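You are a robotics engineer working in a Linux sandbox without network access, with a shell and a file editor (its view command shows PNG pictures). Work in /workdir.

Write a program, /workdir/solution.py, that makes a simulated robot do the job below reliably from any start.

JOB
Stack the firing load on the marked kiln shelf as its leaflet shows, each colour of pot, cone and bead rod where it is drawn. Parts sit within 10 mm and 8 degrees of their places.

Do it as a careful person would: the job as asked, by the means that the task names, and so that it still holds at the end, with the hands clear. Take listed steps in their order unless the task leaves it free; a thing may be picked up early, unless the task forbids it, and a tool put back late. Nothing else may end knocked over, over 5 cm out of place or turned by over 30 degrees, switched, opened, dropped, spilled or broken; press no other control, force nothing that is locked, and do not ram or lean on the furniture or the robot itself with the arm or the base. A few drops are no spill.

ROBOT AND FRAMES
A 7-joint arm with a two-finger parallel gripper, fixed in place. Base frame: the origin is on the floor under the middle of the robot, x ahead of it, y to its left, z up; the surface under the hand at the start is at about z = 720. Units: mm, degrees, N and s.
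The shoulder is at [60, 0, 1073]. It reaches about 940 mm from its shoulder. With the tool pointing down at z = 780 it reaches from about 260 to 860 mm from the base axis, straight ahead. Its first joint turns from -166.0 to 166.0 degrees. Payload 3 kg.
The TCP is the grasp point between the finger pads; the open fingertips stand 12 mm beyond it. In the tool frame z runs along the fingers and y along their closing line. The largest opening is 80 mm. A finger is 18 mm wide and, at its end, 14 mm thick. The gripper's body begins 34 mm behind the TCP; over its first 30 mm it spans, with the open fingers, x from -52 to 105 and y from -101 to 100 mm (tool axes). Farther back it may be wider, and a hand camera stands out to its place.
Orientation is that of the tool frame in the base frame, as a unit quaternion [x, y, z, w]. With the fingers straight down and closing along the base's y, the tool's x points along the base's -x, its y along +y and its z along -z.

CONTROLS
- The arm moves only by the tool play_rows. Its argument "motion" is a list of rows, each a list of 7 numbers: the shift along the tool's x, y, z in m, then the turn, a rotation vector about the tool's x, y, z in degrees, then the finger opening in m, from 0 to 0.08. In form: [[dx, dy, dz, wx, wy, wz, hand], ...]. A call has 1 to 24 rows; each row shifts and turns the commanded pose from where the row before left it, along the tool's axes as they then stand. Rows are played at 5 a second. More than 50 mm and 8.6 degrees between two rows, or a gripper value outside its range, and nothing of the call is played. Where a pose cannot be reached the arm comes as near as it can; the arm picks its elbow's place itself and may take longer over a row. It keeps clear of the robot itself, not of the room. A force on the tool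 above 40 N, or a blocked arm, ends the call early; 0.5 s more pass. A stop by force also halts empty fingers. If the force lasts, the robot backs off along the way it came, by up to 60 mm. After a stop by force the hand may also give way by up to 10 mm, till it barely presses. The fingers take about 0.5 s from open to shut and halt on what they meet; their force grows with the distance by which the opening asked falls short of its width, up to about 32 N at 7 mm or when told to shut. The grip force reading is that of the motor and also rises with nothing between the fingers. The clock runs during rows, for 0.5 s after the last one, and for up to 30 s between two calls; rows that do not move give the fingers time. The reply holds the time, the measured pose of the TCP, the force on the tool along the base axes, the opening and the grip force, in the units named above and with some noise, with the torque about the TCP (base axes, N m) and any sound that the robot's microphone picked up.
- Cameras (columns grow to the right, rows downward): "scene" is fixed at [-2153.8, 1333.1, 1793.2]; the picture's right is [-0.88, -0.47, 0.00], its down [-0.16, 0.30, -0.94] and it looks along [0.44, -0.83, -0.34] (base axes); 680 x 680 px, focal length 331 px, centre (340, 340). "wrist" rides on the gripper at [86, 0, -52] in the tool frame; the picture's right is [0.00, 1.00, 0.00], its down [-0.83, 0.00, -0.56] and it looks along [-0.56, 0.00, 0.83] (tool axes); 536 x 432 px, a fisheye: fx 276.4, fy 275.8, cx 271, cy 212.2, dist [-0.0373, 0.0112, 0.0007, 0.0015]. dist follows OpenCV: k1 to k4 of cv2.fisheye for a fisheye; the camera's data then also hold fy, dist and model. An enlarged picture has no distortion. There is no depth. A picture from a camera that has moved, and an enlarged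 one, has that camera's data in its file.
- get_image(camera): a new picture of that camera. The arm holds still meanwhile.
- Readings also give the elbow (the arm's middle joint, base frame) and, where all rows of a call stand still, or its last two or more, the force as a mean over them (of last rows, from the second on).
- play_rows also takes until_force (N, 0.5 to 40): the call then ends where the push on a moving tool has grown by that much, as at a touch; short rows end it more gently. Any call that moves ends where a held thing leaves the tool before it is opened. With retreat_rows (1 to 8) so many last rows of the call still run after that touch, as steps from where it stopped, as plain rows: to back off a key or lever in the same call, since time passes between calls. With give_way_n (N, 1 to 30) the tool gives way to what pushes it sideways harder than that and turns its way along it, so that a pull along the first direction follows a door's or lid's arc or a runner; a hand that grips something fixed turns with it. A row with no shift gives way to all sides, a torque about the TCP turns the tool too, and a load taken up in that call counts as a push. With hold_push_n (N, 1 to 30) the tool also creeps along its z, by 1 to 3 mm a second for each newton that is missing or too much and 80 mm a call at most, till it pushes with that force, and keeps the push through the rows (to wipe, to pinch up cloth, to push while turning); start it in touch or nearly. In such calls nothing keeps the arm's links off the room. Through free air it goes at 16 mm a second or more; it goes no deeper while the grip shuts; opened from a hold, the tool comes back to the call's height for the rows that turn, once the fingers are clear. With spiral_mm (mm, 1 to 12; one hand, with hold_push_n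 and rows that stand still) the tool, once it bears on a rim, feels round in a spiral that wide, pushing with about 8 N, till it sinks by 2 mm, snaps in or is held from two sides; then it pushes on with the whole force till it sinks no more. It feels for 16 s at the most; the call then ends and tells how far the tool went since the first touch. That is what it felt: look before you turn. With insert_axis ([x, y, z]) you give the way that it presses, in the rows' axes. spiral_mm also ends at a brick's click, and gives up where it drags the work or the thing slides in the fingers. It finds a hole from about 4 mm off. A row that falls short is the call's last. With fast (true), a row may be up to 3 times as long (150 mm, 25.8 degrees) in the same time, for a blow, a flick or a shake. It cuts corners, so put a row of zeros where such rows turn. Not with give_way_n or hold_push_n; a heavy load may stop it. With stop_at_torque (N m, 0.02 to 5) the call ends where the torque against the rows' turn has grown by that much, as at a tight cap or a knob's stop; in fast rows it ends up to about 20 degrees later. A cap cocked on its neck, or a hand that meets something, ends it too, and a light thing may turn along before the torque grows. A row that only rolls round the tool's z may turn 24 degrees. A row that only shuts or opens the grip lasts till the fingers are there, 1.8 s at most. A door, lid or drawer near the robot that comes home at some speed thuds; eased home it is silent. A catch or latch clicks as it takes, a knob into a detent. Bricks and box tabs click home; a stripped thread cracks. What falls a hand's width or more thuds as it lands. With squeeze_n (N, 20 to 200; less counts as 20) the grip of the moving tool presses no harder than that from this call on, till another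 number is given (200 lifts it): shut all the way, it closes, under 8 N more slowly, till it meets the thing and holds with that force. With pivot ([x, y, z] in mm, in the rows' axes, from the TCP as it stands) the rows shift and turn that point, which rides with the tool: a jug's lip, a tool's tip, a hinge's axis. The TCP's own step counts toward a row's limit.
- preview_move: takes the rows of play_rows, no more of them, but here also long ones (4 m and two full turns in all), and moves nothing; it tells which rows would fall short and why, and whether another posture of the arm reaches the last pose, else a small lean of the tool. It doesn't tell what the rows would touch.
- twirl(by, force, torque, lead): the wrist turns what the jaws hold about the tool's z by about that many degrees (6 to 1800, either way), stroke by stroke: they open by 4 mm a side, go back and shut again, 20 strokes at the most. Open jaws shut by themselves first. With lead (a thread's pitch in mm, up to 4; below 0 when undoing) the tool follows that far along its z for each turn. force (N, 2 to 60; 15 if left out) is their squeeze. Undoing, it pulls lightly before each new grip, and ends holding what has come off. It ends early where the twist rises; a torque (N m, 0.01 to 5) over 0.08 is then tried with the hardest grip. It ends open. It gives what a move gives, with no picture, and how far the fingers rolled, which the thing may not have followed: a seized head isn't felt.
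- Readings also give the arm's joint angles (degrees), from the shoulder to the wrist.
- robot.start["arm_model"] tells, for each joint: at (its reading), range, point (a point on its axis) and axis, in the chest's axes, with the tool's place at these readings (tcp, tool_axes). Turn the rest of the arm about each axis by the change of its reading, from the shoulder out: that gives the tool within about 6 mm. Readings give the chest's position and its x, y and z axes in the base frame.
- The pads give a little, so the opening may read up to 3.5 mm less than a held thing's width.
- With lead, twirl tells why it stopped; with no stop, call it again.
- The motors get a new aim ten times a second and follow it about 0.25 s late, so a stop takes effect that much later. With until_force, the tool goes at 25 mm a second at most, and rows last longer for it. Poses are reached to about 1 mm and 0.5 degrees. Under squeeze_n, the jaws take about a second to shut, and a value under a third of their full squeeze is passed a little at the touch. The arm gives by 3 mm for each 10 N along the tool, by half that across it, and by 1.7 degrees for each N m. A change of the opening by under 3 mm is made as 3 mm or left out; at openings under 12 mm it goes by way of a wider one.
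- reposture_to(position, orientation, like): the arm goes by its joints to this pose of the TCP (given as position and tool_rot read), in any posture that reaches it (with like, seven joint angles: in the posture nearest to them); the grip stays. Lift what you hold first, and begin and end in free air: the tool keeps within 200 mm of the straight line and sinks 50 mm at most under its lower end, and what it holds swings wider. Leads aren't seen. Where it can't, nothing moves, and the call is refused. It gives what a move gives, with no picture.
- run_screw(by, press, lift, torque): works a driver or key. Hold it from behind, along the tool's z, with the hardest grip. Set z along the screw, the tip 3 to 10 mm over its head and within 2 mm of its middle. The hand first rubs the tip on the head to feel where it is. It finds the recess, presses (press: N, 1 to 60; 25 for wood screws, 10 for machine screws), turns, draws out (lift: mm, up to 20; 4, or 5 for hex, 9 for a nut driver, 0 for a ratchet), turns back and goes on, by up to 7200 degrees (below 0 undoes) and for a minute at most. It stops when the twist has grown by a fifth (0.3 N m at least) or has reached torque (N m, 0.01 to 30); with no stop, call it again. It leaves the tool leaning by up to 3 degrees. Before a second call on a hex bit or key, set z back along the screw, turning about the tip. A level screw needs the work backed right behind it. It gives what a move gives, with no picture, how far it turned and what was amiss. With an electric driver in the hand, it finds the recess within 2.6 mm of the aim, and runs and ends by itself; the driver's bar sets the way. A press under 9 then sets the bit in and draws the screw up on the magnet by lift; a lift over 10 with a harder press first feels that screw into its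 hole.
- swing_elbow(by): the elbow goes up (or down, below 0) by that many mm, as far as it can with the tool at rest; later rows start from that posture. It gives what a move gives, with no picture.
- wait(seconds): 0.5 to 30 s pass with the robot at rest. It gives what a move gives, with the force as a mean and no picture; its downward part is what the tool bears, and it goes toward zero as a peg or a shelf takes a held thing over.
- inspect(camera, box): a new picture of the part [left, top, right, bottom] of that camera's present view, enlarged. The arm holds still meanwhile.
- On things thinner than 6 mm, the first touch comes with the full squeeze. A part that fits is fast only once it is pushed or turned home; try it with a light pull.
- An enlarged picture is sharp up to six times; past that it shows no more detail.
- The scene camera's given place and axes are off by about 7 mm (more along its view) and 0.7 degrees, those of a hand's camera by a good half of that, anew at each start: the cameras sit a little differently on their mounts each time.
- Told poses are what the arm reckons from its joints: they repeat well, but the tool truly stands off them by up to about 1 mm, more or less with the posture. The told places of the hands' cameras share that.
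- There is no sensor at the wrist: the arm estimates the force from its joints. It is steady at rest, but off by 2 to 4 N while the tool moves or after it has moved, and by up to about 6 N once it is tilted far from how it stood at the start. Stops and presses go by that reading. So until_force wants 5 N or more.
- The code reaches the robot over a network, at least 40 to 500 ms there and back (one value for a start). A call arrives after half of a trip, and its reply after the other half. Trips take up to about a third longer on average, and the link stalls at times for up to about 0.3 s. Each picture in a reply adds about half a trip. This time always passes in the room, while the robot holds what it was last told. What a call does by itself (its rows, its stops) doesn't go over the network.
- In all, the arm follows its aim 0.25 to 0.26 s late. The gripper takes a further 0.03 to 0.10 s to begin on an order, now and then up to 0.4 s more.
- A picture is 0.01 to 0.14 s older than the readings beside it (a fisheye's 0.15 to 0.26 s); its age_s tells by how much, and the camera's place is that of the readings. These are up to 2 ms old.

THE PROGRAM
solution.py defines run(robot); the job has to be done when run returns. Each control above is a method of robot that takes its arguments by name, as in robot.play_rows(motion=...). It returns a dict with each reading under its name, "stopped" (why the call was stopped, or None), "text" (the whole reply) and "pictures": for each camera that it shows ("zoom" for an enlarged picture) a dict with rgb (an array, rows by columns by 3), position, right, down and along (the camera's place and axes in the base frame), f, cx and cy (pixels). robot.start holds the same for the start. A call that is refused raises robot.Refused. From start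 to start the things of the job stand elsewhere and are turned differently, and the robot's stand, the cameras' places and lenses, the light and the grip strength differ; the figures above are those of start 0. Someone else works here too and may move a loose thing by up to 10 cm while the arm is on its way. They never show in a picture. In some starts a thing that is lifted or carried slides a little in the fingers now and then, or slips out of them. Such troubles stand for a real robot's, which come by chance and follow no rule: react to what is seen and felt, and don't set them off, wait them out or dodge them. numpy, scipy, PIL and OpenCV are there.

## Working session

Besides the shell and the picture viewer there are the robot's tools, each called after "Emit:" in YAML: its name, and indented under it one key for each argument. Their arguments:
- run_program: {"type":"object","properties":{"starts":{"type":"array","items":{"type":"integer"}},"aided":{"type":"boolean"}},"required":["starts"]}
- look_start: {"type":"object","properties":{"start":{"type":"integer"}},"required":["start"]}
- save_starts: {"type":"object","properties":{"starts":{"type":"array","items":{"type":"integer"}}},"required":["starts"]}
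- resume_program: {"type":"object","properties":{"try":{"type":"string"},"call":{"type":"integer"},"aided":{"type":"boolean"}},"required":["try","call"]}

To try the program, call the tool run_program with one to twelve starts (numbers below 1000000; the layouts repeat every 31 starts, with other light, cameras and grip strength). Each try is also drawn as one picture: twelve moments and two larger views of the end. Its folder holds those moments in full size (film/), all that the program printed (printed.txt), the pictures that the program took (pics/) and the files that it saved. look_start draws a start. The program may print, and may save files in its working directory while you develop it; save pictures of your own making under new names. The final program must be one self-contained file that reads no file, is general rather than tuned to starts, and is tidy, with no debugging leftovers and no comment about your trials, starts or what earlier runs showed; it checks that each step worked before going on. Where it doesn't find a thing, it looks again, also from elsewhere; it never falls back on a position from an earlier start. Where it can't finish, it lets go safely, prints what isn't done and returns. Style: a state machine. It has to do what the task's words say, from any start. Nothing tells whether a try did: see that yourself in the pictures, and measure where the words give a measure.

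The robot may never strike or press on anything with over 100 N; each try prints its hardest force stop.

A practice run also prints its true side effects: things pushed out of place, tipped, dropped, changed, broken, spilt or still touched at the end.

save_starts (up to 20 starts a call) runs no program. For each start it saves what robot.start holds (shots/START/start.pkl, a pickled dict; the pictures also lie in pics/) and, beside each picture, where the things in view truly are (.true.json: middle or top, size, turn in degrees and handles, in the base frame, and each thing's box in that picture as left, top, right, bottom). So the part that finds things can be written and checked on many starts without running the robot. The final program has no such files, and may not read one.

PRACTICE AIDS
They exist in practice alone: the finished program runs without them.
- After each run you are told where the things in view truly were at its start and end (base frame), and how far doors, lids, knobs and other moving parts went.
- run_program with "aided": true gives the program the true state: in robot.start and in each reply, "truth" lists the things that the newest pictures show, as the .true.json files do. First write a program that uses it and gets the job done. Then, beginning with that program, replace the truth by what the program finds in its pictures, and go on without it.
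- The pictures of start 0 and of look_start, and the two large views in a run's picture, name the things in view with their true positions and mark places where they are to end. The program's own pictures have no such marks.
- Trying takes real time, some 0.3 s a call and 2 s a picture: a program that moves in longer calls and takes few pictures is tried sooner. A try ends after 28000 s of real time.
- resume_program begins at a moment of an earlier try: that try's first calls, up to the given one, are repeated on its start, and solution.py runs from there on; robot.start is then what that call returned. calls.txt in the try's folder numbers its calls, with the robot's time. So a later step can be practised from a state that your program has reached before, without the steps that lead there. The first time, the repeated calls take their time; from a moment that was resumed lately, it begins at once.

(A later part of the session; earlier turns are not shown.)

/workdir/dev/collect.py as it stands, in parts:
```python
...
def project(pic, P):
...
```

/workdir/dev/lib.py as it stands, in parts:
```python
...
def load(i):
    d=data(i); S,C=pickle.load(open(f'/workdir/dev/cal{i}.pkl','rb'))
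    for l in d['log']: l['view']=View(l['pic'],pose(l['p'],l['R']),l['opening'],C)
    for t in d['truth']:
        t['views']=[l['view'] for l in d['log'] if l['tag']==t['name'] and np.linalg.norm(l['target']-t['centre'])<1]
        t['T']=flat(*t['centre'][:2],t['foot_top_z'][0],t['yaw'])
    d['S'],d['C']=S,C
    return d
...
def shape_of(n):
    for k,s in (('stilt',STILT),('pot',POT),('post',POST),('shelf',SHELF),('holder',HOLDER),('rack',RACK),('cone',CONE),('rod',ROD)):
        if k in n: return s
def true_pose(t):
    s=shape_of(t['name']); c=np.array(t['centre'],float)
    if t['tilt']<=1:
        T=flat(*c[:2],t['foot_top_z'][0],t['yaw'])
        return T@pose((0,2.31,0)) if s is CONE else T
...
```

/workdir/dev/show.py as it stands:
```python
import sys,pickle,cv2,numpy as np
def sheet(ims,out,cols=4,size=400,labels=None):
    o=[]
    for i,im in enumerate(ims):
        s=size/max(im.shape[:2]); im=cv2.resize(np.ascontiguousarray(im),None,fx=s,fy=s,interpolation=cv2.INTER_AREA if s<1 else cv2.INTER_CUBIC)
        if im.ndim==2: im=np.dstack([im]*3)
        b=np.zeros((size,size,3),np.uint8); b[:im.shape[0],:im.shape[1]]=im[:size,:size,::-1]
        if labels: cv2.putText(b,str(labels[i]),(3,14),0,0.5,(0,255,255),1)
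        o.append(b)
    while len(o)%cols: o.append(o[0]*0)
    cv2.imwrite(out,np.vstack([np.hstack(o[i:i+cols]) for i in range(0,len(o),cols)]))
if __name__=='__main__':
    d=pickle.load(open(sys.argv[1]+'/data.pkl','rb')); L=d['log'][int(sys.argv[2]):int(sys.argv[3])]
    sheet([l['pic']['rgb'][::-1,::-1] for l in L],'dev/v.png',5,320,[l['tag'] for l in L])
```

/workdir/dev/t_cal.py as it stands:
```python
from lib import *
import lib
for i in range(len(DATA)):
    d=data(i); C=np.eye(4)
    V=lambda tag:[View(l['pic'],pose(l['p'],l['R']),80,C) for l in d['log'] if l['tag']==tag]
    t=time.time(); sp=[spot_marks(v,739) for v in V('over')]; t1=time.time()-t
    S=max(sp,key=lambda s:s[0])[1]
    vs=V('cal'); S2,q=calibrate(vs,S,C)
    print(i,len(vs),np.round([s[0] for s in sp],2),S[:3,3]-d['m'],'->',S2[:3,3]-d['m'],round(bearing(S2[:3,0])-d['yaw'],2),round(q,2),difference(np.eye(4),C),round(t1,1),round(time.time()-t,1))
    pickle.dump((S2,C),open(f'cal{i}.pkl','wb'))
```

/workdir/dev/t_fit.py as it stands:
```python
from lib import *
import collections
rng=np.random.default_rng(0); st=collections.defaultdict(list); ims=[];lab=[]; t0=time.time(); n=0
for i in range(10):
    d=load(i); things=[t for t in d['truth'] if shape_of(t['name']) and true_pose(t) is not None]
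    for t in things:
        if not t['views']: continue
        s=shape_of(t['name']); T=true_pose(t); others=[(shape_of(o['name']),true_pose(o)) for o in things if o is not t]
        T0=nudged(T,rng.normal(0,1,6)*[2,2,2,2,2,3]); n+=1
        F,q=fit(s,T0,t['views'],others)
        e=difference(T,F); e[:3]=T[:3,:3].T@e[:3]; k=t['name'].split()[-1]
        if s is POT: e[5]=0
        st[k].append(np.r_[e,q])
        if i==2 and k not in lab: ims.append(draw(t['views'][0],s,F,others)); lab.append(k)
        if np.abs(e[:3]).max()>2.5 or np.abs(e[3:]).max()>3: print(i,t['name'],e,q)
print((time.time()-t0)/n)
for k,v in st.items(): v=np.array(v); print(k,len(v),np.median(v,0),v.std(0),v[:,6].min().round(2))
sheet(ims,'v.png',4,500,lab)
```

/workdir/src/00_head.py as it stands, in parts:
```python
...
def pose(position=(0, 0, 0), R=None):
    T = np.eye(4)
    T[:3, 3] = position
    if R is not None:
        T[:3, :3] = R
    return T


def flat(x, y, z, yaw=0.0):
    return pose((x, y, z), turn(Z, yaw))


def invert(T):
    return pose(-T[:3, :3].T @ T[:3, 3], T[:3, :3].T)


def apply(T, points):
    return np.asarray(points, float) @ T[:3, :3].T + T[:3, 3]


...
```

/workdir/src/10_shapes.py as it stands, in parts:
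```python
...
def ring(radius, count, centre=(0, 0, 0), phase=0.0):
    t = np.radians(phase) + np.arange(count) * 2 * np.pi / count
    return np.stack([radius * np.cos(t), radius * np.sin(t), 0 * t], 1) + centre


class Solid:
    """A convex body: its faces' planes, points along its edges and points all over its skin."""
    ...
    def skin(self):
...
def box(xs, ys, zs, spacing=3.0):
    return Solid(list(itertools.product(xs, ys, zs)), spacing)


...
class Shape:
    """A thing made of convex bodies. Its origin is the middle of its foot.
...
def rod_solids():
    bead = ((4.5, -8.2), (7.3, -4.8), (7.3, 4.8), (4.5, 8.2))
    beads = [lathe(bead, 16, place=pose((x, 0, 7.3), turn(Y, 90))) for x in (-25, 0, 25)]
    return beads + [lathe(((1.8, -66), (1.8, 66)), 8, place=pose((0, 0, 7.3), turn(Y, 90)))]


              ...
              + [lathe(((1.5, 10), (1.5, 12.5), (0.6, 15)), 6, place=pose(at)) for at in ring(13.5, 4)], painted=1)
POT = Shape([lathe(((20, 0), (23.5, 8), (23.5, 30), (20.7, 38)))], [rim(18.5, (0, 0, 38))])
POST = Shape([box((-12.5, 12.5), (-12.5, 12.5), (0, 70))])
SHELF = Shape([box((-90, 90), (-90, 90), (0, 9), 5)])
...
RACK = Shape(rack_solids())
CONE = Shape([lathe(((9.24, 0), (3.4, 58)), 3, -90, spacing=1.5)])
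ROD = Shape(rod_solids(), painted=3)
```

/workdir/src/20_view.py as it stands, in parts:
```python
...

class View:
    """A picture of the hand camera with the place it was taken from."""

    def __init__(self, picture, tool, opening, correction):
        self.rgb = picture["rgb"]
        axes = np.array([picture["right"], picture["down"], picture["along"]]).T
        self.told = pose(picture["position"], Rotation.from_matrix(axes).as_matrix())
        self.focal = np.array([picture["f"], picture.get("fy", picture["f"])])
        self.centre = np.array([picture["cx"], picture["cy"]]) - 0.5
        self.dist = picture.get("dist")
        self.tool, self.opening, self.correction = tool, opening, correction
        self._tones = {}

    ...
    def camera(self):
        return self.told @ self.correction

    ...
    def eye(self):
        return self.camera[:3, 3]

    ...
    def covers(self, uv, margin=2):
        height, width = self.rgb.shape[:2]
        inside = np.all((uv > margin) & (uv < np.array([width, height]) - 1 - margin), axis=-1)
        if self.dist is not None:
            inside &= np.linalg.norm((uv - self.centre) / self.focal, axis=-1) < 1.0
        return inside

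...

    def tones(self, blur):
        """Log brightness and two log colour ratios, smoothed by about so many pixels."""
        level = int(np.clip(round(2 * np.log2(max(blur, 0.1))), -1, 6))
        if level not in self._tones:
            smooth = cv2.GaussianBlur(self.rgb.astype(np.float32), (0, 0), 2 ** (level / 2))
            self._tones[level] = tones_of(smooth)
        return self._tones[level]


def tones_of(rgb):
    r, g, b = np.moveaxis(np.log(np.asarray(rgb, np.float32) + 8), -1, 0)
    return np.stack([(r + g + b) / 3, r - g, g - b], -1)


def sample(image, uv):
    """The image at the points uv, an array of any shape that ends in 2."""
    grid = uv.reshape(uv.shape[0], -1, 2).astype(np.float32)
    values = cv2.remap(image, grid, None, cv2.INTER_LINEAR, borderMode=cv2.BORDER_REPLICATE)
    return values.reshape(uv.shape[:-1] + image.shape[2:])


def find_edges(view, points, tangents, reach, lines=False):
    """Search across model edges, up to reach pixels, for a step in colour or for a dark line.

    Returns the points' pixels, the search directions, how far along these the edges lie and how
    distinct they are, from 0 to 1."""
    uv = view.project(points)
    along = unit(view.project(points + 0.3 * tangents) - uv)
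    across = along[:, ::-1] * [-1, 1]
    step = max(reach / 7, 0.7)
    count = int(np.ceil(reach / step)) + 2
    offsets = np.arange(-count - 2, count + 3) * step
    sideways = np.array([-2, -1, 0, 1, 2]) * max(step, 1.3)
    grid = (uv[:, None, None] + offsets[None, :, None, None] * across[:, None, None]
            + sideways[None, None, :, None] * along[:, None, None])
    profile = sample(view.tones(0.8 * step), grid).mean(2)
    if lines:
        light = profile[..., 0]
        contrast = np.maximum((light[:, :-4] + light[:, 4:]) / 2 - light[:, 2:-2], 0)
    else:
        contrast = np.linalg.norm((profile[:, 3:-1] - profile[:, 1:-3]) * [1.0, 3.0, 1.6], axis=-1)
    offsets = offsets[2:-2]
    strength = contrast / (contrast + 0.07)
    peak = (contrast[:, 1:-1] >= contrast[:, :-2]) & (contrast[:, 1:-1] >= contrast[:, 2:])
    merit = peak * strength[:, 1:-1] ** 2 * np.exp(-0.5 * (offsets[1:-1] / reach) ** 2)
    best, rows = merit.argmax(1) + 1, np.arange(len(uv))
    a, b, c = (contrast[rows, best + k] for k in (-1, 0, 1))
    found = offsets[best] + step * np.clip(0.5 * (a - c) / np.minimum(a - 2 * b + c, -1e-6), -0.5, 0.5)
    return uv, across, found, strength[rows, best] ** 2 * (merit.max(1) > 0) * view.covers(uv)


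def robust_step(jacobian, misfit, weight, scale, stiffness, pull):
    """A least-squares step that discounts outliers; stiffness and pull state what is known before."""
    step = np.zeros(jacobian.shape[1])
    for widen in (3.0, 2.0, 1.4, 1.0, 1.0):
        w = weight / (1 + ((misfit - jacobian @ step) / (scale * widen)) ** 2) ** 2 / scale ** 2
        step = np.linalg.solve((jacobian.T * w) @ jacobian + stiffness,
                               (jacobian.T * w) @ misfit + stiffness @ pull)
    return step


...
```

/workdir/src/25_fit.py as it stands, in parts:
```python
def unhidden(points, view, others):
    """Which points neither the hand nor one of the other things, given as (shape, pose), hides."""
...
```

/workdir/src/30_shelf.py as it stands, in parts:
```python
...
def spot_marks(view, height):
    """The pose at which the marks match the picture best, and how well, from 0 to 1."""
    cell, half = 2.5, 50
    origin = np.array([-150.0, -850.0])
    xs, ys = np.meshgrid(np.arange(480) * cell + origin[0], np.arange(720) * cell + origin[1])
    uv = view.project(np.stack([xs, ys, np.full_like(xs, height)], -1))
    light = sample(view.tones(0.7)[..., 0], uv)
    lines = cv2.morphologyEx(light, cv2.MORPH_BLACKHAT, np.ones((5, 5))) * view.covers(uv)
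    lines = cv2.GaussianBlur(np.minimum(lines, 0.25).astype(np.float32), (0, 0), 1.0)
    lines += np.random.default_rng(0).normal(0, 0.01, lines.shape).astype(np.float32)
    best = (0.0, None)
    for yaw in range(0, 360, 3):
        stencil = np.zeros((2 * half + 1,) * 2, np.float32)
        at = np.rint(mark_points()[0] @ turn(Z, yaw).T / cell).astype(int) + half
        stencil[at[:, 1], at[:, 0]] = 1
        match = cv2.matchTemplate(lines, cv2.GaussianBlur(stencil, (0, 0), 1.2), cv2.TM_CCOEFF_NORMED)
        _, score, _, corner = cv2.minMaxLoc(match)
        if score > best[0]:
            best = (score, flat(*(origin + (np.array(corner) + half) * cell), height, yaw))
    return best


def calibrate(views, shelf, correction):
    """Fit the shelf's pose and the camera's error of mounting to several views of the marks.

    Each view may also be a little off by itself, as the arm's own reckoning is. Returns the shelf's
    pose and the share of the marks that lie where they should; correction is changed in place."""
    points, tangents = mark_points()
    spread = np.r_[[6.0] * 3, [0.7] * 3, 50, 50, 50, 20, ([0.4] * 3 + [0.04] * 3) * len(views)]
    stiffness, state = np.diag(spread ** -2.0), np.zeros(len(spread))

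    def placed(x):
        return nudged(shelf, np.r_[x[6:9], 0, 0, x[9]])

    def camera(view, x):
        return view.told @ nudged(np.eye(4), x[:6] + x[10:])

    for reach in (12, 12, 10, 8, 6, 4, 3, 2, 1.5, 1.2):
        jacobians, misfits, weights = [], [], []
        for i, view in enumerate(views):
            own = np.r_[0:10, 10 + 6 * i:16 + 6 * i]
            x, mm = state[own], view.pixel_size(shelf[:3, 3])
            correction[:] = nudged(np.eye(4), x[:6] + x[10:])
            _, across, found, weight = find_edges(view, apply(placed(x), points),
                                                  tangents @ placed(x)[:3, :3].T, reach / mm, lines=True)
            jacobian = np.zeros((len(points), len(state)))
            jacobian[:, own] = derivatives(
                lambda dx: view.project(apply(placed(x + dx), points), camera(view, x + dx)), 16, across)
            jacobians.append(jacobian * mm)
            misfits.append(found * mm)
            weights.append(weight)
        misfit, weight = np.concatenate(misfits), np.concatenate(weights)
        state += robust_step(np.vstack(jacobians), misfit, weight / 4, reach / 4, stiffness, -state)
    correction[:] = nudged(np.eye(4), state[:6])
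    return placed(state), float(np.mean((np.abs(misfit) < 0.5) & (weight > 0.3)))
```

```bash
cd /workdir; python3 - <<'E'
s=open('src/20_view.py').read()
a=s.index('    def tones(self'); b=s.index('def tones_of')
s=s[:a]+'''    def smooth(self, blur):
        """The picture, smoothed by about so many pixels."""
        level = int(np.clip(round(2 * np.log2(max(blur, 0.1))), -1, 6))
        if level not in self._smooth:
            self._smooth[level] = cv2.GaussianBlur(self.rgb.astype(np.float32), (0, 0), 2 ** (level / 2))
        return self._smooth[level]


'''+s[b:]
s=s.replace('self._tones = {}','self._smooth = {}')
s=s.replace('''def tones_of(rgb):
''','''def tones_of(rgb):
    """Log brightness and two log ratios of colours."""
''')
a=s.index('    profile = sample(view.tones'); b=s.index('def robust_step')
s=s[:a]+'''    profile = sample(view.smooth(0.8 * step), grid).mean(2)
    tones = tones_of(profile)
    if lines:
        light = tones[..., 0]
        slope = contrast = np.maximum((light[:, :-4] + light[:, 4:]) / 2 - light[:, 2:-2], 0)
    else:
        slope = np.linalg.norm(profile[:, 3:-1] - profile[:, 1:-3], axis=-1)
        contrast = np.linalg.norm((tones[:, 3:-1] - tones[:, 1:-3]) * [1.0, 3.0, 1.6], axis=-1)
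    offsets = offsets[2:-2]
    strength = contrast / (contrast + 0.07)
    peak = (slope[:, 1:-1] >= slope[:, :-2]) & (slope[:, 1:-1] >= slope[:, 2:])
    merit = peak * strength[:, 1:-1] ** 2 * np.exp(-0.5 * (offsets[1:-1] / reach) ** 2)
    best, rows = merit.argmax(1) + 1, np.arange(len(uv))
    a, b, c = (slope[rows, best + k] for k in (-1, 0, 1))
    found = offsets[best] + step * np.clip(0.5 * (a - c) / np.minimum(a - 2 * b + c, -1e-6), -0.5, 0.5)
    return uv, across, found, strength[rows, best] ** 2 * (merit.max(1) > 0) * view.covers(uv)


'''+s[b:]
open('src/20_view.py','w').write(s)
s=open('src/30_shelf.py').read()
s=s.replace('light = sample(view.tones(0.7)[..., 0], uv)','light = tones_of(sample(view.smooth(0.7), uv))[..., 0]')
open('src/30_shelf.py','w').write(s)
E
cd dev; export OMP_NUM_THREADS=1; (python3 t_dims.py pot cone post holder & python3 t_dims.py stilt rod; wait)
```

```text
stilt [10.   0.  12.5 13.5] 0.9004249377164721
pot [21.25 23.5   3.25 24.25 29.   21.25 18.5 ] 0.8008203976312267
cone [9.74 3.4 ] 0.911456217601422
rod [ 3.75  7.95  7.55  5.05 25.    0.8 ] 0.8109292980779724
post [1.25] 0.908991402760423
holder [10.25 32.  ] 0.9508036292166852
```

```bash
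cd /workdir; python3 - <<'E'
s=open('src/10_shapes.py').read()
s=s.replace('((20, 0), (23.5, 8), (23.5, 30), (20.7, 38))','((21, 0), (23.6, 3.3), (24, 29), (21, 38))')
s=s.replace('((9.24, 0), (3.4, 58))','((9.55, 0), (3.4, 58))')
s=s.replace('((4.5, -8.2), (7.3, -4.8), (7.3, 4.8), (4.5, 8.2))','((3.8, -8), (7.5, -5), (7.5, 5), (3.8, 8))').replace('0, 7.3)','0, 7.5)').replace('1.8, ','1.6, ')
s=s.replace('POST = Shape([box((-12.5, 12.5), (-12.5, 12.5), (0, 70))])','''POST = Shape([Solid([np.multiply(signs, np.add((11.3, 11.3, 33.8), 1.2 * face)) + 35 * Z
                     for signs in itertools.product((-1, 1), repeat=3) for face in (X, Y, Z)])])''')
open('src/10_shapes.py','w').write(s)
E
cd dev; sed -i 's/2.31/2.39/' lib.py; export OMP_NUM_THREADS=1; python3 t_fit.py
```

```text
0 grey witness cone [ 0.25  0.33 -0.11 -0.52 -0.04 -5.39] 0.8907296234362706
0 orange bead rod [-0.47  1.57  0.7   0.   -8.07 -0.06] 0.7591138897252362
0 purple bead rod [-0.47  0.1  -0.16 -0.05  3.25 -0.1 ] 0.7964573999197174
1 grey witness cone [ 0.87  0.9   0.52 -0.26 -0.52 -5.76] 0.8756446648351434
1 orange bead rod [ 0.43 -0.71  0.81 -3.92  3.83  0.16] 0.7244376910833016
2 yellow witness cone [-1.93 -0.95  2.98  0.09 -0.9  -7.27] 0.5443497093390652
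2 orange bead rod [-0.19  2.12  1.22  8.77 -8.98  0.13] 0.7664667462209607
3 orange bead rod [-0.52 -1.89  0.23 -6.09  5.79 -0.4 ] 0.7126516121057408
4 orange bead rod [ 0.25  0.22  0.04  5.72 -5.87 -0.06] 0.7692613056152496
5 orange bead rod [ 0.53  1.31  0.38 -0.39 -8.92 -0.06] 0.7306500628225892
5 purple bead rod [ 0.35 -0.97  0.12 -0.35  8.8  -0.24] 0.7644741453484314
6 purple bead rod [-1.7   0.2   0.3   3.66 -3.32 -0.48] 0.7763443581406819
7 grey witness cone [0.55 0.2  0.03 0.45 0.33 3.46] 0.8395290160006882
8 red witness cone [-1.96  0.16 -0.26  0.82  0.51 12.05] 0.8340726132738675
8 yellow witness cone [-1.42 -0.3   0.06  0.4   0.22  4.95] 0.895649293409418
8 orange bead rod [-0.96  0.1   0.6   5.29 -5.34 -0.01] 0.7792507856996183
9 red witness cone [ 0.16 -0.73 -0.28  0.26  0.19  3.5 ] 0.9091205754598641
9 orange bead rod [-0.34  0.66  0.79  5.09 -5.09 -0.18] 0.7613891834278985
9 purple bead rod [-0.31 -1.94  0.32 -4.43  4.31 -0.17] 0.7938160357046933
0.055668043763670204
stilt 23 [ 0.38  0.3  -0.18 -0.08 -0.5  -0.12  0.87] [0.66 0.63 0.35 0.16 0.17 0.33 0.02] 0.82
pot 26 [ 0.31  0.17  0.13  0.   -0.16  0.    0.78] [0.73 0.58 0.29 0.08 0.05 0.   0.01] 0.75
post 27 [ 0.28  0.24 -0.95  0.05 -0.01  0.15  0.92] [0.72 0.87 0.41 0.07 0.06 0.33 0.04] 0.83
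shelf 10 [-0.39 -0.21 -0.47 -0.27 -0.18 -0.02  0.96] [0.79 0.68 0.3  0.12 0.16 0.11 0.06] 0.82
holder 6 [ 0.25  0.49 -0.31  0.04  0.05 -0.15  0.95] [0.68 0.61 0.23 0.13 0.17 0.3  0.01] 0.94
cone 30 [-0.02 -0.16  0.1  -0.    0.    0.1   0.89] [0.89 0.81 0.73 0.24 0.24 3.32 0.07] 0.54
rack 10 [ 0.26 -0.26  0.28  0.08  0.04 -0.11  0.77] [0.63 0.73 0.42 0.52 0.24 0.23 0.06] 0.61
rod 14 [-0.32  0.15  0.31 -0.2  -1.12 -0.13  0.76] [0.63 1.21 0.38 4.24 5.77 0.18 0.03] 0.7
```

```bash
cd /workdir/dev; cat > t_col.py <<'E'
from lib import *
import collections
np.set_printoptions(precision=2,suppress=True,linewidth=200)
R=collections.defaultdict(list); ALL=collections.defaultdict(list)
for i in range(10):
    d=load(i); S=d['S']; things=[t for t in d['truth'] if shape_of(t['name']) and true_pose(t) is not None]
    sv=[l['view'] for l in d['log'] if l['tag']=='survey']
    allo=[(shape_of(o['name']),true_pose(o)) for o in things]
    def col(P,others,vs=sv):
        o=[]
        for v in vs:
            ok=unhidden(P,v,others)&(np.linalg.norm(P-v.eye,axis=1)<480)
            if ok.sum()>0: o.append(tones_of(sample(v.smooth(.7),v.project(P[ok])[None])[0]))
        return np.vstack(o) if o else np.zeros((0,3))
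    g=np.stack(np.meshgrid(np.arange(-80,80,5.),np.arange(-80,80,5.),[0]),-1).reshape(-1,3)
    white=np.median(col(apply(S,g),allo),0); print(i,'white',white)
    def add(k,c):
        if len(c): R[k].append(np.median(c-white,0)); ALL[k].append(c-white)
    add('wood',col(apply(S,np.stack(np.meshgrid(np.r_[-390:-350:5,110:270:5],np.arange(-200,110,5.),[-9]),-1).reshape(-1,3)),allo))
    add('table',col(apply(S,np.stack(np.meshgrid(np.r_[-480:-410:5,410:480:5],np.arange(-200,110,5.),[-19]),-1).reshape(-1,3)),allo))
    add('socket',col(apply(S,np.vstack([ring(14,20,(x,y-45+2.4,1)) for x,y in((-175,-137),(-135,-112),(-175,-77))])),allo))
    for t in things:
        s=shape_of(t['name']); T=true_pose(t); others=[(shape_of(o['name']),true_pose(o)) for o in things if o is not t]
        P=np.vstack([so.skin()*.75+.25*so.corners.mean(0) for so in s.painted[:3]])
        add(t['name'],col(apply(T,P),others))
for k,v in R.items():
    a=np.vstack(ALL[k]); v=np.array(v); print(f'{k:22s}',np.median(v,0),v.std(0),np.percentile(a,5,axis=0),np.percentile(a,95,axis=0))
im=np.zeros((1000,1000,3),np.uint8); rng=np.random.default_rng(1)
for k in ALL:
    a=np.vstack(ALL[k]); a=a[rng.permutation(len(a))[:1500]]; c=[int(x) for x in rng.integers(70,255,3)]
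    f=lambda p:(int(400+p[1]*400),int(600-p[2]*400))
    for p in a: cv2.circle(im,f(p),0,c,-1)
    cv2.putText(im,k.replace('little ','').replace('kiln ','').replace('witness ',''),f(np.median(a,0)),0,.45,c,1)
cv2.imwrite('v2.png',im)
E
python3 t_col.py
```

```text
0 white [5.12 0.03 0.09]
1 white [5.43 0.04 0.05]
2 white [5.31 0.06 0.09]
3 white [5.15 0.04 0.11]
4 white [5.28 0.06 0.14]
5 white [nan nan nan]
6 white [nan nan nan]
7 white [nan nan nan]
8 white [5.06 0.12 0.13]
9 white [nan nan nan]
wood                   [nan nan nan] [nan nan nan] [nan nan nan] [nan nan nan]
table                  [nan nan nan] [nan nan nan] [nan nan nan] [nan nan nan]
socket                 [nan nan nan] [nan nan nan] [nan nan nan] [nan nan nan]
kiln stilt             [nan nan nan] [nan nan nan] [nan nan nan] [nan nan nan]
little pink pot        [nan nan nan] [nan nan nan] [nan nan nan] [nan nan nan]
little blue pot        [nan nan nan] [nan nan nan] [nan nan nan] [nan nan nan]
little green pot       [nan nan nan] [nan nan nan] [nan nan nan] [nan nan nan]
tall kiln post         [nan nan nan] [nan nan nan] [nan nan nan] [nan nan nan]
plain kiln shelf       [nan nan nan] [nan nan nan] [nan nan nan] [nan nan nan]
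cone holder            [nan nan nan] [nan nan nan] [nan nan nan] [nan nan nan]
red witness cone       [nan nan nan] [nan nan nan] [nan nan nan] [nan nan nan]
yellow witness cone    [nan nan nan] [nan nan nan] [nan nan nan] [nan nan nan]
grey witness cone      [nan nan nan] [nan nan nan] [nan nan nan] [nan nan nan]
bead rack              [nan nan nan] [nan nan nan] [nan nan nan] [nan nan nan]
orange bead rod        [nan nan nan] [nan nan nan] [nan nan nan] [nan nan nan]
purple bead rod        [nan nan nan] [nan nan nan] [nan nan nan] [nan nan nan]
marked kiln shelf      [nan nan nan] [nan nan nan] [nan nan nan] [nan nan nan]
numpy/_core/fromnumeric.py:3860: RuntimeWarning: Mean of empty slice.
  return _methods._mean(a, axis=axis, dtype=dtype,
numpy/_core/_methods.py:136: RuntimeWarning: invalid value encountered in divide
  ret = um.true_divide(
Traceback (most recent call last):
  File "/workdir/dev/t_col.py", line 32, in <module>
    for p in a: cv2.circle(im,f(p),0,c,-1)
                              ~^^^
  File "/workdir/dev/t_col.py", line 31, in <lambda>
    f=lambda p:(int(400+p[1]*400),int(600-p[2]*400))
                ~~~^^^^^^^^^^^^^^
ValueError: cannot convert float NaN to integer
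```

View /workdir/dev/v2.png

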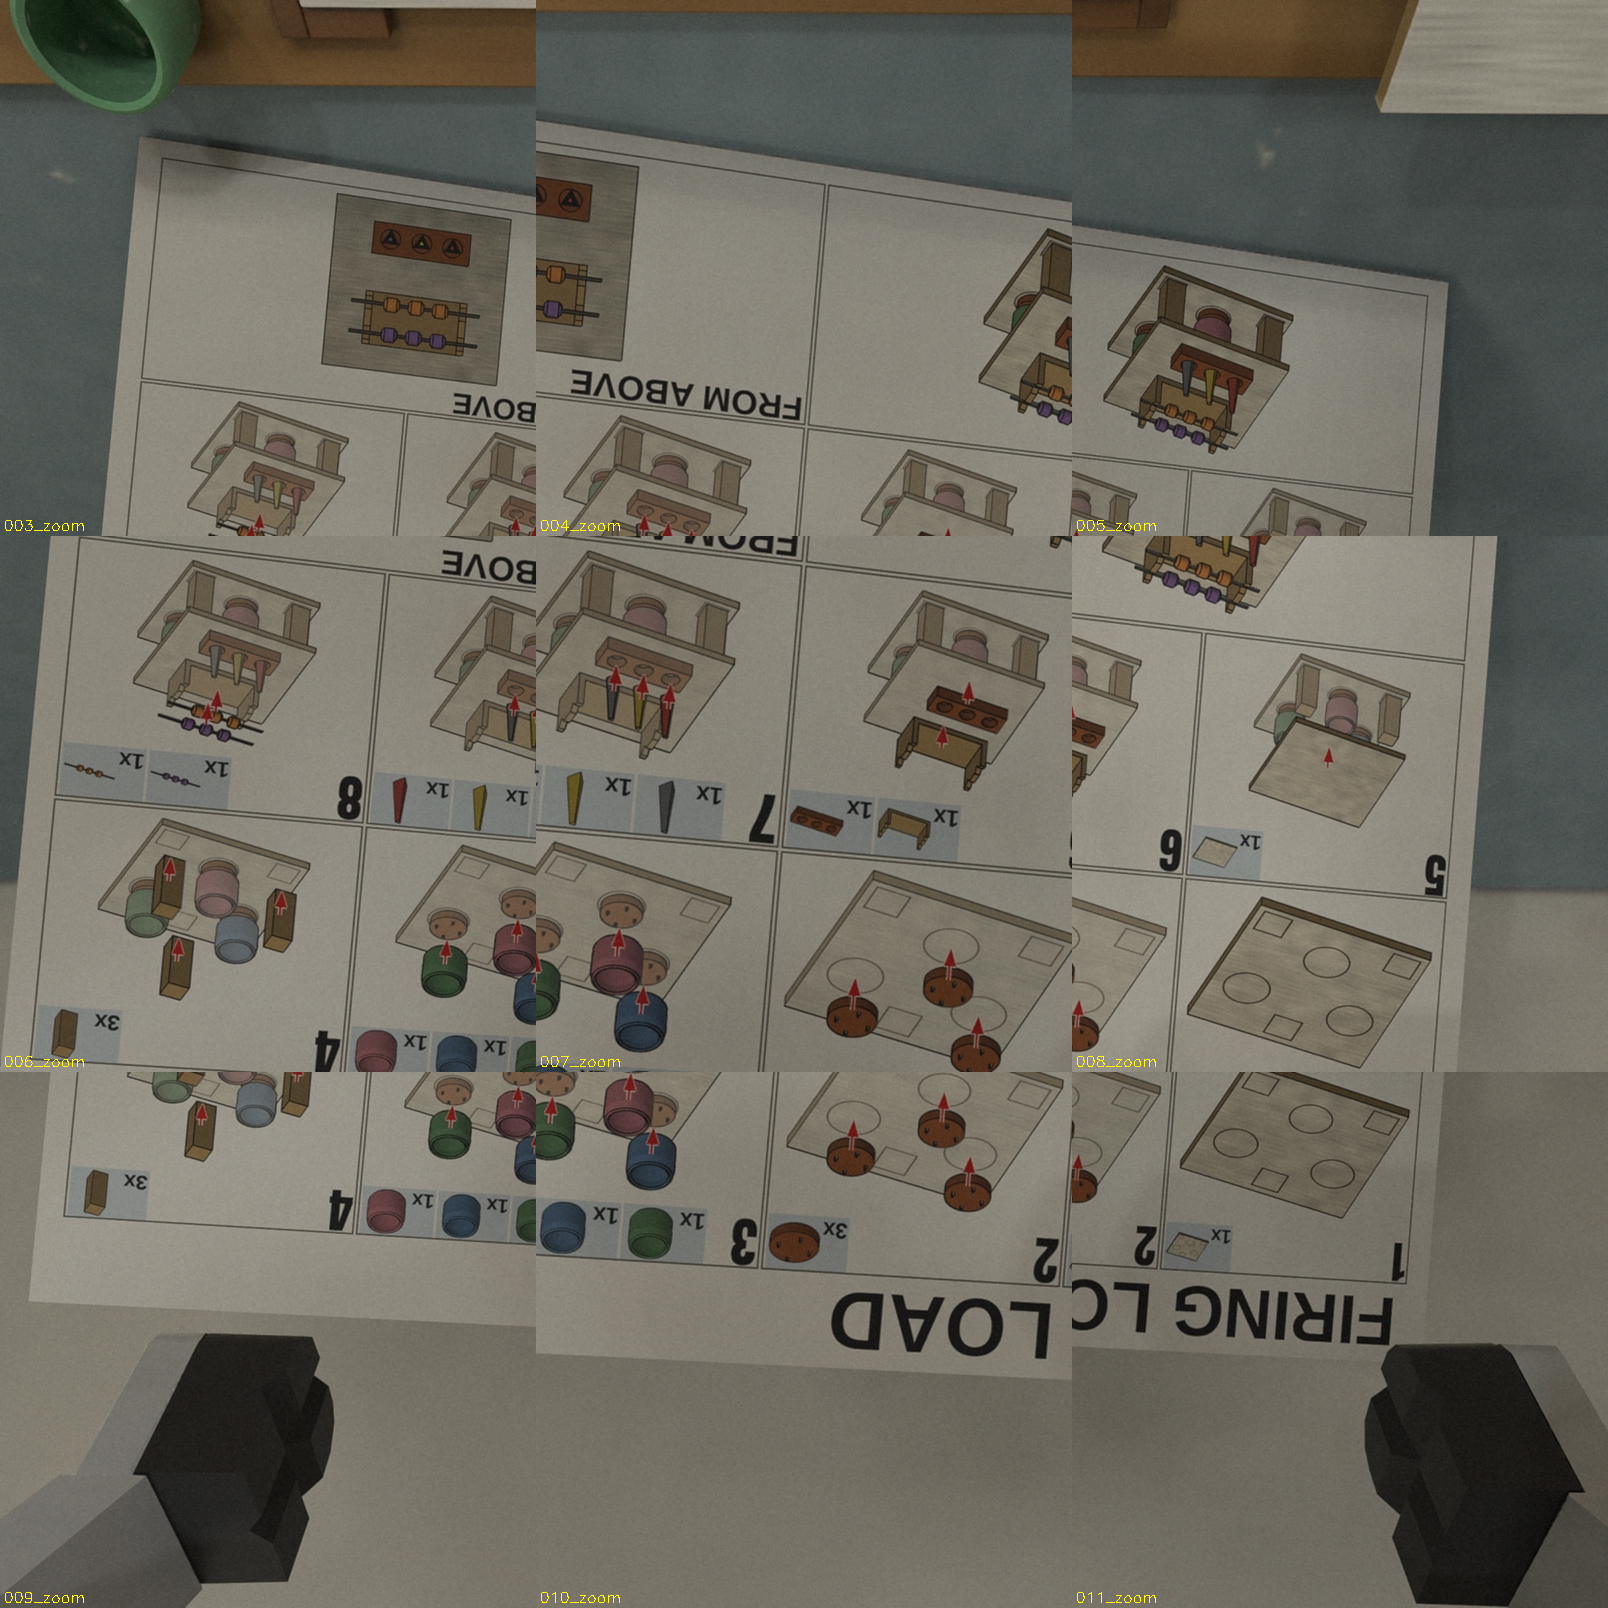

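```bash
cd /workdir/dev
sed -i "s/if shape_of(t\['name'\]) and true_pose/if 'marked' not in t['name'] and shape_of(t['name']) and true_pose/" t_col.py; python3 t_col.py
```

```text
0 white [5.12 0.03 0.09]
1 white [5.43 0.04 0.05]
2 white [5.31 0.06 0.09]
3 white [5.15 0.04 0.11]
4 white [5.28 0.06 0.14]
5 white [5.13 0.09 0.13]
6 white [5.1  0.09 0.19]
7 white [5.37 0.02 0.11]
8 white [5.06 0.12 0.13]
9 white [ 5.17 -0.02  0.08]
wood                   [-0.6   0.22  0.32] [0.03 0.   0.  ] [-0.94  0.19  0.27] [-0.43  0.25  0.37]
table                  [-0.4  -0.12 -0.07] [0.03 0.   0.  ] [-0.6  -0.14 -0.09] [-0.26 -0.11 -0.05]
socket                 [-0.87  0.23  0.16] [0.08 0.01 0.01] [-1.14  0.18  0.09] [-0.71  0.29  0.28]
kiln stilt             [-0.84  0.46  0.45] [0.05 0.   0.01] [-1.05  0.44  0.4 ] [-0.66  0.49  0.5 ]
little pink pot        [-0.65  0.39 -0.15] [0.1  0.01 0.  ] [-1.44  0.33 -0.21] [-0.2   0.56 -0.11]
little blue pot        [-0.85 -0.29 -0.34] [0.11 0.01 0.01] [-1.63 -0.4  -0.45] [-0.34 -0.21 -0.24]
little green pot       [-0.93 -0.34  0.24] [0.06 0.01 0.01] [-1.81 -0.47  0.19] [-0.44 -0.25  0.39]
tall kiln post         [-0.63  0.16  0.3 ] [0.11 0.02 0.02] [-1.03  0.11  0.23] [-0.21  0.22  0.4 ]
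plain kiln shelf       [ 0.03 -0.01 -0.01] [0.04 0.   0.  ] [-0.09 -0.01 -0.01] [0.13 0.   0.01]
cone holder            [-0.94  0.47  0.45] [0.07 0.01 0.01] [-2.08  0.43  0.39] [-0.68  0.64  0.68]
red witness cone       [-1.39  0.8   0.17] [0.06 0.01 0.01] [-1.98  0.57  0.09] [-0.98  0.89  0.28]
yellow witness cone    [-1.07  0.17  0.87] [0.08 0.01 0.02] [-1.66  0.12  0.64] [-0.73  0.21  1.06]
grey witness cone      [-1.13  0.03  0.  ] [0.05 0.01 0.01] [-1.71 -0.03 -0.08] [-0.75  0.11  0.09]
bead rack              [-0.36  0.13  0.28] [0.07 0.01 0.01] [-0.93  0.05  0.11] [-0.09  0.2   0.37]
orange bead rod        [-0.65  0.35  0.52] [0.07 0.01 0.01] [-1.19  0.31  0.43] [-0.34  0.4   0.6 ]
purple bead rod        [-0.64  0.23 -0.4 ] [0.1  0.   0.01] [-1.19  0.2  -0.46] [-0.28  0.27 -0.19]
```

View /workdir/dev/v2.png

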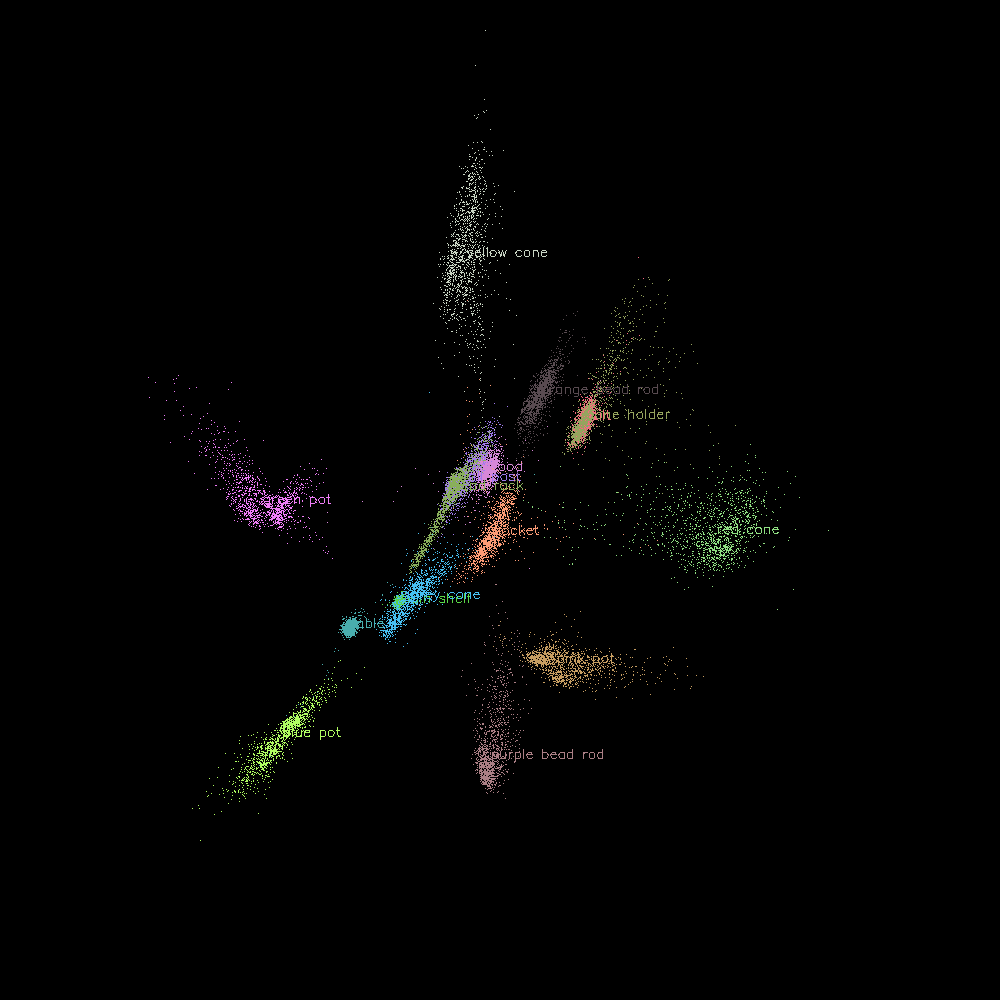

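```bash
cd /workdir; python3 - <<'E'
s=open('src/20_view.py').read()
s=s.replace('''class View:
    """A picture of the hand camera with the place it was taken from."""

    def __init__(self, picture, tool, opening, correction):
''','''# Each colour is a stretch in the plane of log red/green and log green/blue, taken against the
# white of the marked shelf, and how far from that stretch it may lie.
COLOURS = {
    "wood": ((0.19, 0.27), (0.27, 0.40), 0.018), "table": ((-0.14, -0.09), (-0.09, -0.04), 0.025),
    "brown": ((0.17, 0.08), (0.32, 0.32), 0.030), "clay": ((0.43, 0.39), (0.62, 0.72), 0.040),
    "tan": ((0.04, 0.11), (0.21, 0.42), 0.018), "pink": ((0.33, -0.14), (0.60, -0.19), 0.040),
    "blue": ((-0.22, -0.26), (-0.45, -0.48), 0.040), "green": ((-0.25, 0.19), (-0.50, 0.40), 0.060),
    "red": ((0.62, 0.14), (0.90, 0.22), 0.070), "yellow": ((0.14, 0.65), (0.20, 1.10), 0.050),
    "orange": ((0.31, 0.46), (0.41, 0.62), 0.025), "purple": ((0.24, -0.28), (0.22, -0.47), 0.040),
    "white": ((-0.02, -0.06), (0.07, 0.05), 0.025)}
LABEL = {name: i for i, name in enumerate([*COLOURS, "grey"])}


class Calibration:
    """What is learnt about the hand camera: how it truly sits, and its colour cast."""

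    def __init__(self):
        self.mounting, self.white = np.eye(4), np.zeros(2)


class View:
    """A picture of the hand camera with the place it was taken from."""

    def __init__(self, picture, tool, opening, calibration):
''')
s=s.replace('self.tool, self.opening, self.correction = tool, opening, correction','self.tool, self.opening, self.calibration = tool, opening, calibration')
s=s.replace('self.told @ self.correction','self.told @ self.calibration.mounting')
s=s.replace('''        return self._smooth[level]
''','''        return self._smooth[level]

    @functools.cached_property
    def labels(self):
        """The colour of each pixel, as its number in LABEL."""
        tones = tones_of(self.smooth(1.0 if self.dist is not None else 2.0))
        labels = np.argmin([off_colour(tones[..., 1:] - self.calibration.white, c) for c in COLOURS], 0)
        light, wood = tones[..., 0], labels == LABEL["wood"]
        dark = light < np.median(light[wood] if wood.mean() > 0.03 else light) - 0.1
        labels[(labels == LABEL["white"]) & dark] = LABEL["grey"]
        return labels.astype(np.uint8)

    def labels_at(self, points):
        height, width = self.labels.shape
        uv = np.rint(self.project(points)).clip(0, (width - 1, height - 1)).astype(int)
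        return self.labels[uv[..., 1], uv[..., 0]]


def off_colour(ratios, name):
    a, b, width = map(np.float32, COLOURS[name])
    share = np.clip((ratios - a) @ (b - a) / ((b - a) @ (b - a)), 0, 1)
    return np.linalg.norm(ratios - a - share[..., None] * (b - a), axis=-1) / width
''')
open('src/20_view.py','w').write(s)
s=open('src/30_shelf.py').read()
s=s.replace('def calibrate(views, shelf, correction)','def calibrate(views, shelf, calibration)').replace('correction[:] =','calibration.mounting =').replace('correction is changed in place','calibration is filled in')
s=s.replace('''    return placed(state), float(np.mean((np.abs''','''    blank = apply(placed(state), ring(12, 12, (0, 15, 0)))[None]
    calibration.white = np.median([tones_of(sample(v.smooth(3), v.project(blank)))[0, :, 1:] for v in views], (0, 1))
    return placed(state), float(np.mean((np.abs''')
open('src/30_shelf.py','w').write(s)
E
cd dev; sed -i 's/C=np.eye(4)/C=Calibration()/; s/difference(np.eye(4),C)/C.white/; s/pickle.dump((S2,C)/pickle.dump((S2,C.mounting,C.white)/' t_cal.py
sed -i "s/d=data(i); S,C=pickle.load(open(f'\/workdir\/dev\/cal{i}.pkl','rb'))/d=data(i); C=Calibration(); S,C.mounting,C.white=pickle.load(open(f'\/workdir\/dev\/cal{i}.pkl','rb'))/" lib.py; python3 t_cal.py | cut -c1-110
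cat >> lib.py <<'E'
PAL=np.array([(110,70,20),(0,70,70),(60,20,20),(255,90,0),(255,220,120),(255,130,200),(60,100,255),(0,220,0),(255,0,0),(255,255,0),(255,170,0),(160,0,255),(255,255,255),(128,128,128)],np.uint8)
E
cat > v1.py <<'E'
from lib import *
import json
P=[]
for s in range(16):
    th=[]
    for f in glob.glob(f'../shots/{s}/pics/*.true.json'):
        j=json.load(open(f)); th+= j if isinstance(j,list) else j.get('things',j)
    th=[t for t in th if isinstance(t,dict)]
    pl=[t for t in th if 'plain' in t['name']]
    if not pl: print(s,'no plain'); continue
    S=flat(*pl[0]['centre'][:2],739,pl[0]['yaw'])@pose((255,-15,0))
    print(s,S[:2,3],pl[0]['yaw'],sorted({(t['name'].split()[-1],*np.round(apply(invert(S),t['centre'])[:2]).astype(int).tolist(),t['tilt']) for t in th if t['name'].split()[-1] in('stilt','pot','post','holder','rack')}))
ims=[]
for i in (0,6):
    d=load(i); L=[l for l in d['log'] if l['tag']=='survey']
    for l in L[:6:2]+[l for l in d['log'] if 'post' in l['tag'] or 'rack' in l['tag']][-3::2][:1]: ims+=[l['pic']['rgb'],PAL[l['view'].labels]]
sheet(ims,'v.png',4,500)
E
python3 v1.py | tr -d "' "
```

```text
0 6 [0.56 0.41] [0. 5. 0.] -> [ 0.7   0.25 -0.92] -0.07 0.99 [0.03 0.09] 1.3 1.5
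1 6 [0.38 0.63] [ 4.79 -0.08  0.  ] -> [ 0.77 -0.69 -0.2 ] 0.17 0.99 [0.05 0.05] 1.3 1.6
2 6 [0.35 0.58] [5.79 2.42 0.  ] -> [ 0.39  1.07 -0.17] 0.12 0.99 [0.06 0.09] 1.2 1.4
3 6 [0.38 0.58] [0.79 3.42 0.  ] -> [-0.63 -0.04 -0.47] -0.14 0.99 [0.03 0.11] 1.3 1.6
4 6 [0.47 0.64] [-2.71 -1.58  0.  ] -> [-0.98 -0.51 -0.64] 0.08 0.99 [0.06 0.14] 1.2 1.5
5 6 [0.53 0.44] [ 5.  -2.5  0. ] -> [ 0.4  -0.61 -0.39] -0.17 0.98 [0.09 0.13] 1.4 1.6
6 6 [0.41 0.59] [-2.71  3.42  0.  ] -> [-1.47  0.42 -0.38] 0.04 0.99 [0.09 0.2 ] 1.2 1.5
7 6 [0.28 0.57] [2.29 2.42 0.  ] -> [ 0.88 -0.25 -0.8 ] -0.06 0.99 [0.02 0.11] 1.2 1.4
8 6 [0.39 0.57] [-2.71  3.42  0.  ] -> [-1.    0.13 -0.49] 0.01 0.99 [0.11 0.14] 1.2 1.4
9 6 [0.47 0.58] [2.29 0.92 0.  ] -> [ 0.21 -1.1  -0.26] -0.16 0.99 [-0.02  0.08] 1.2 1.5
0[585.-140.]-90.0[(holder,20,-165,0),(post,-457,-21,90),(post,-454,-112,0),(post,-95,-184,0),(pot,149,87,0),(pot,285,44,0),(pot,329,168,0),(rack,167,-91,0),(stilt,129,-207,0),(stilt,259,-52,0),(stilt,406,30,28)]
1[476.71350.08]-45.0[(holder,-35,-167,0),(post,-398,-189,0),(post,-355,-110,0),(post,-249,-124,0),(pot,165,70,0),(pot,251,71,0),(rack,123,-154,0),(stilt,155,-30,0)]
2[512.71244.08]-45.0[(holder,113,-207,0),(post,-464,-201,90),(post,-374,-102,0),(post,-240,-179,0),(pot,174,45,0),(pot,250,70,0),(pot,389,60,0),(rack,166,-105,0),(stilt,195,-17,0),(stilt,267,-32,0),(stilt,356,-44,0)]
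3[547.71209.08]-45.0[(holder,0,-181,0),(post,-448,-6,90),(post,-418,-92,0),(post,-70,-167,0),(pot,157,7,0),(pot,259,115,0),(pot,335,69,0),(rack,158,-128,0),(stilt,174,-206,0),(stilt,251,-15,0),(stilt,376,-40,0)]
4[476.71350.08]-45.0[(holder,-55,-222,17),(post,-435,-162,0),(post,-290,-113,0),(post,-237,-176,0),(pot,152,84,0),(pot,264,108,0),(pot,398,56,0),(rack,172,-179,0),(stilt,190,8,0),(stilt,231,-54,0),(stilt,373,-22,0)]
5[512.71315.08]-45.0[(holder,-54,-217,16),(post,-423,-112,0),(post,-310,-177,0),(post,-254,-225,0),(pot,135,46,0),(pot,356,158,0),(pot,391,-34,0),(rack,172,-117,0),(stilt,256,11,0),(stilt,304,-223,19),(stilt,404,69,32)]
6[476.71279.08]-45.0[(holder,118,-218,17),(post,-358,-177,0),(post,-270,-184,0),(post,-240,-134,0),(pot,150,79,0),(pot,307,4,0),(pot,424,40,0),(rack,-31,-170,0),(stilt,233,-32,0),(stilt,312,-225,17),(stilt,335,-65,0)]
7[547.71209.08]-45.0[(holder,-44,-203,0),(post,-447,-149,0),(post,-394,-47,0),(post,-363,-199,0),(pot,165,70,0),(pot,293,133,21),(pot,414,-50,21),(rack,167,-208,0),(stilt,139,-31,0),(stilt,285,-227,17),(stilt,374,63,0)]
8[477.71350.08]-45.0[(holder,-27,-208,0),(post,-392,-187,0),(post,-334,-167,0),(post,-246,-199,0),(pot,149,-15,0),(pot,250,70,0),(pot,334,43,0),(rack,156,-202,0),(stilt,146,-88,0),(stilt,268,-44,0),(stilt,411,-19,21)]
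9[476.71279.08]-45.0[(holder,54,-181,0),(post,-452,-97,0),(post,-337,-129,0),(post,-256,-172,0),(pot,235,-56,0),(pot,320,81,0),(pot,412,-17,23),(rack,178,-191,0),(stilt,-72,-208,0),(stilt,304,-17,0),(stilt,314,-216,27)]
10[476.71350.08]-45.0[(holder,-9,-167,0),(post,-369,-178,0),(post,-312,-174,0),(post,-90,-167,0),(pot,234,16,0),(pot,338,166,0),(pot,419,50,17),(rack,134,-175,0),(stilt,128,55,0),(stilt,227,-56,0),(stilt,367,-23,0)]
11[477.71350.08]-45.0[(holder,36,-177,0),(post,-417,-144,0),(post,-285,-192,0),(post,-93,-170,0),(pot,136,78,0),(pot,296,166,0),(pot,421,48,15),(rack,183,-189,0),(stilt,165,-67,0),(stilt,222,7,0),(stilt,311,13,0)]
12[635.-90.]-90.0[(holder,1,-221,21),(post,-422,-75,0),(post,-281,-107,0),(post,-131,-93,0),(pot,248,-221,23),(pot,271,112,0),(pot,373,69,0),(rack,165,-135,0),(stilt,265,13,0),(stilt,327,-217,26),(stilt,372,-5,0)]
13[547.71279.08]-45.0[(holder,7,-199,0),(post,-452,-45,90),(post,-389,-169,0),(post,-137,-49,0),(pot,150,105,0),(pot,281,103,0),(pot,409,-1,29),(rack,165,-135,0),(stilt,166,-66,0),(stilt,250,-15,0),(stilt,333,-44,0)]
14[441.71315.08]-45.0[(holder,84,-172,0),(post,-434,-83,0),(post,-382,8,0),(post,-256,-168,0),(pot,143,98,0),(pot,323,160,0),(pot,422,51,15),(rack,197,-195,0),(stilt,135,-9,0),(stilt,235,-1,0),(stilt,335,-15,0)]
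15[477.71279.08]-45.0[(holder,53,-174,0),(post,-379,-64,0),(post,-290,-133,0),(post,-119,-43,0),(pot,179,-225,20),(pot,304,159,0),(pot,374,-4,0),(rack,164,-76,0),(stilt,165,42,0),(stilt,270,9,0),(stilt,355,-225,18)]
```

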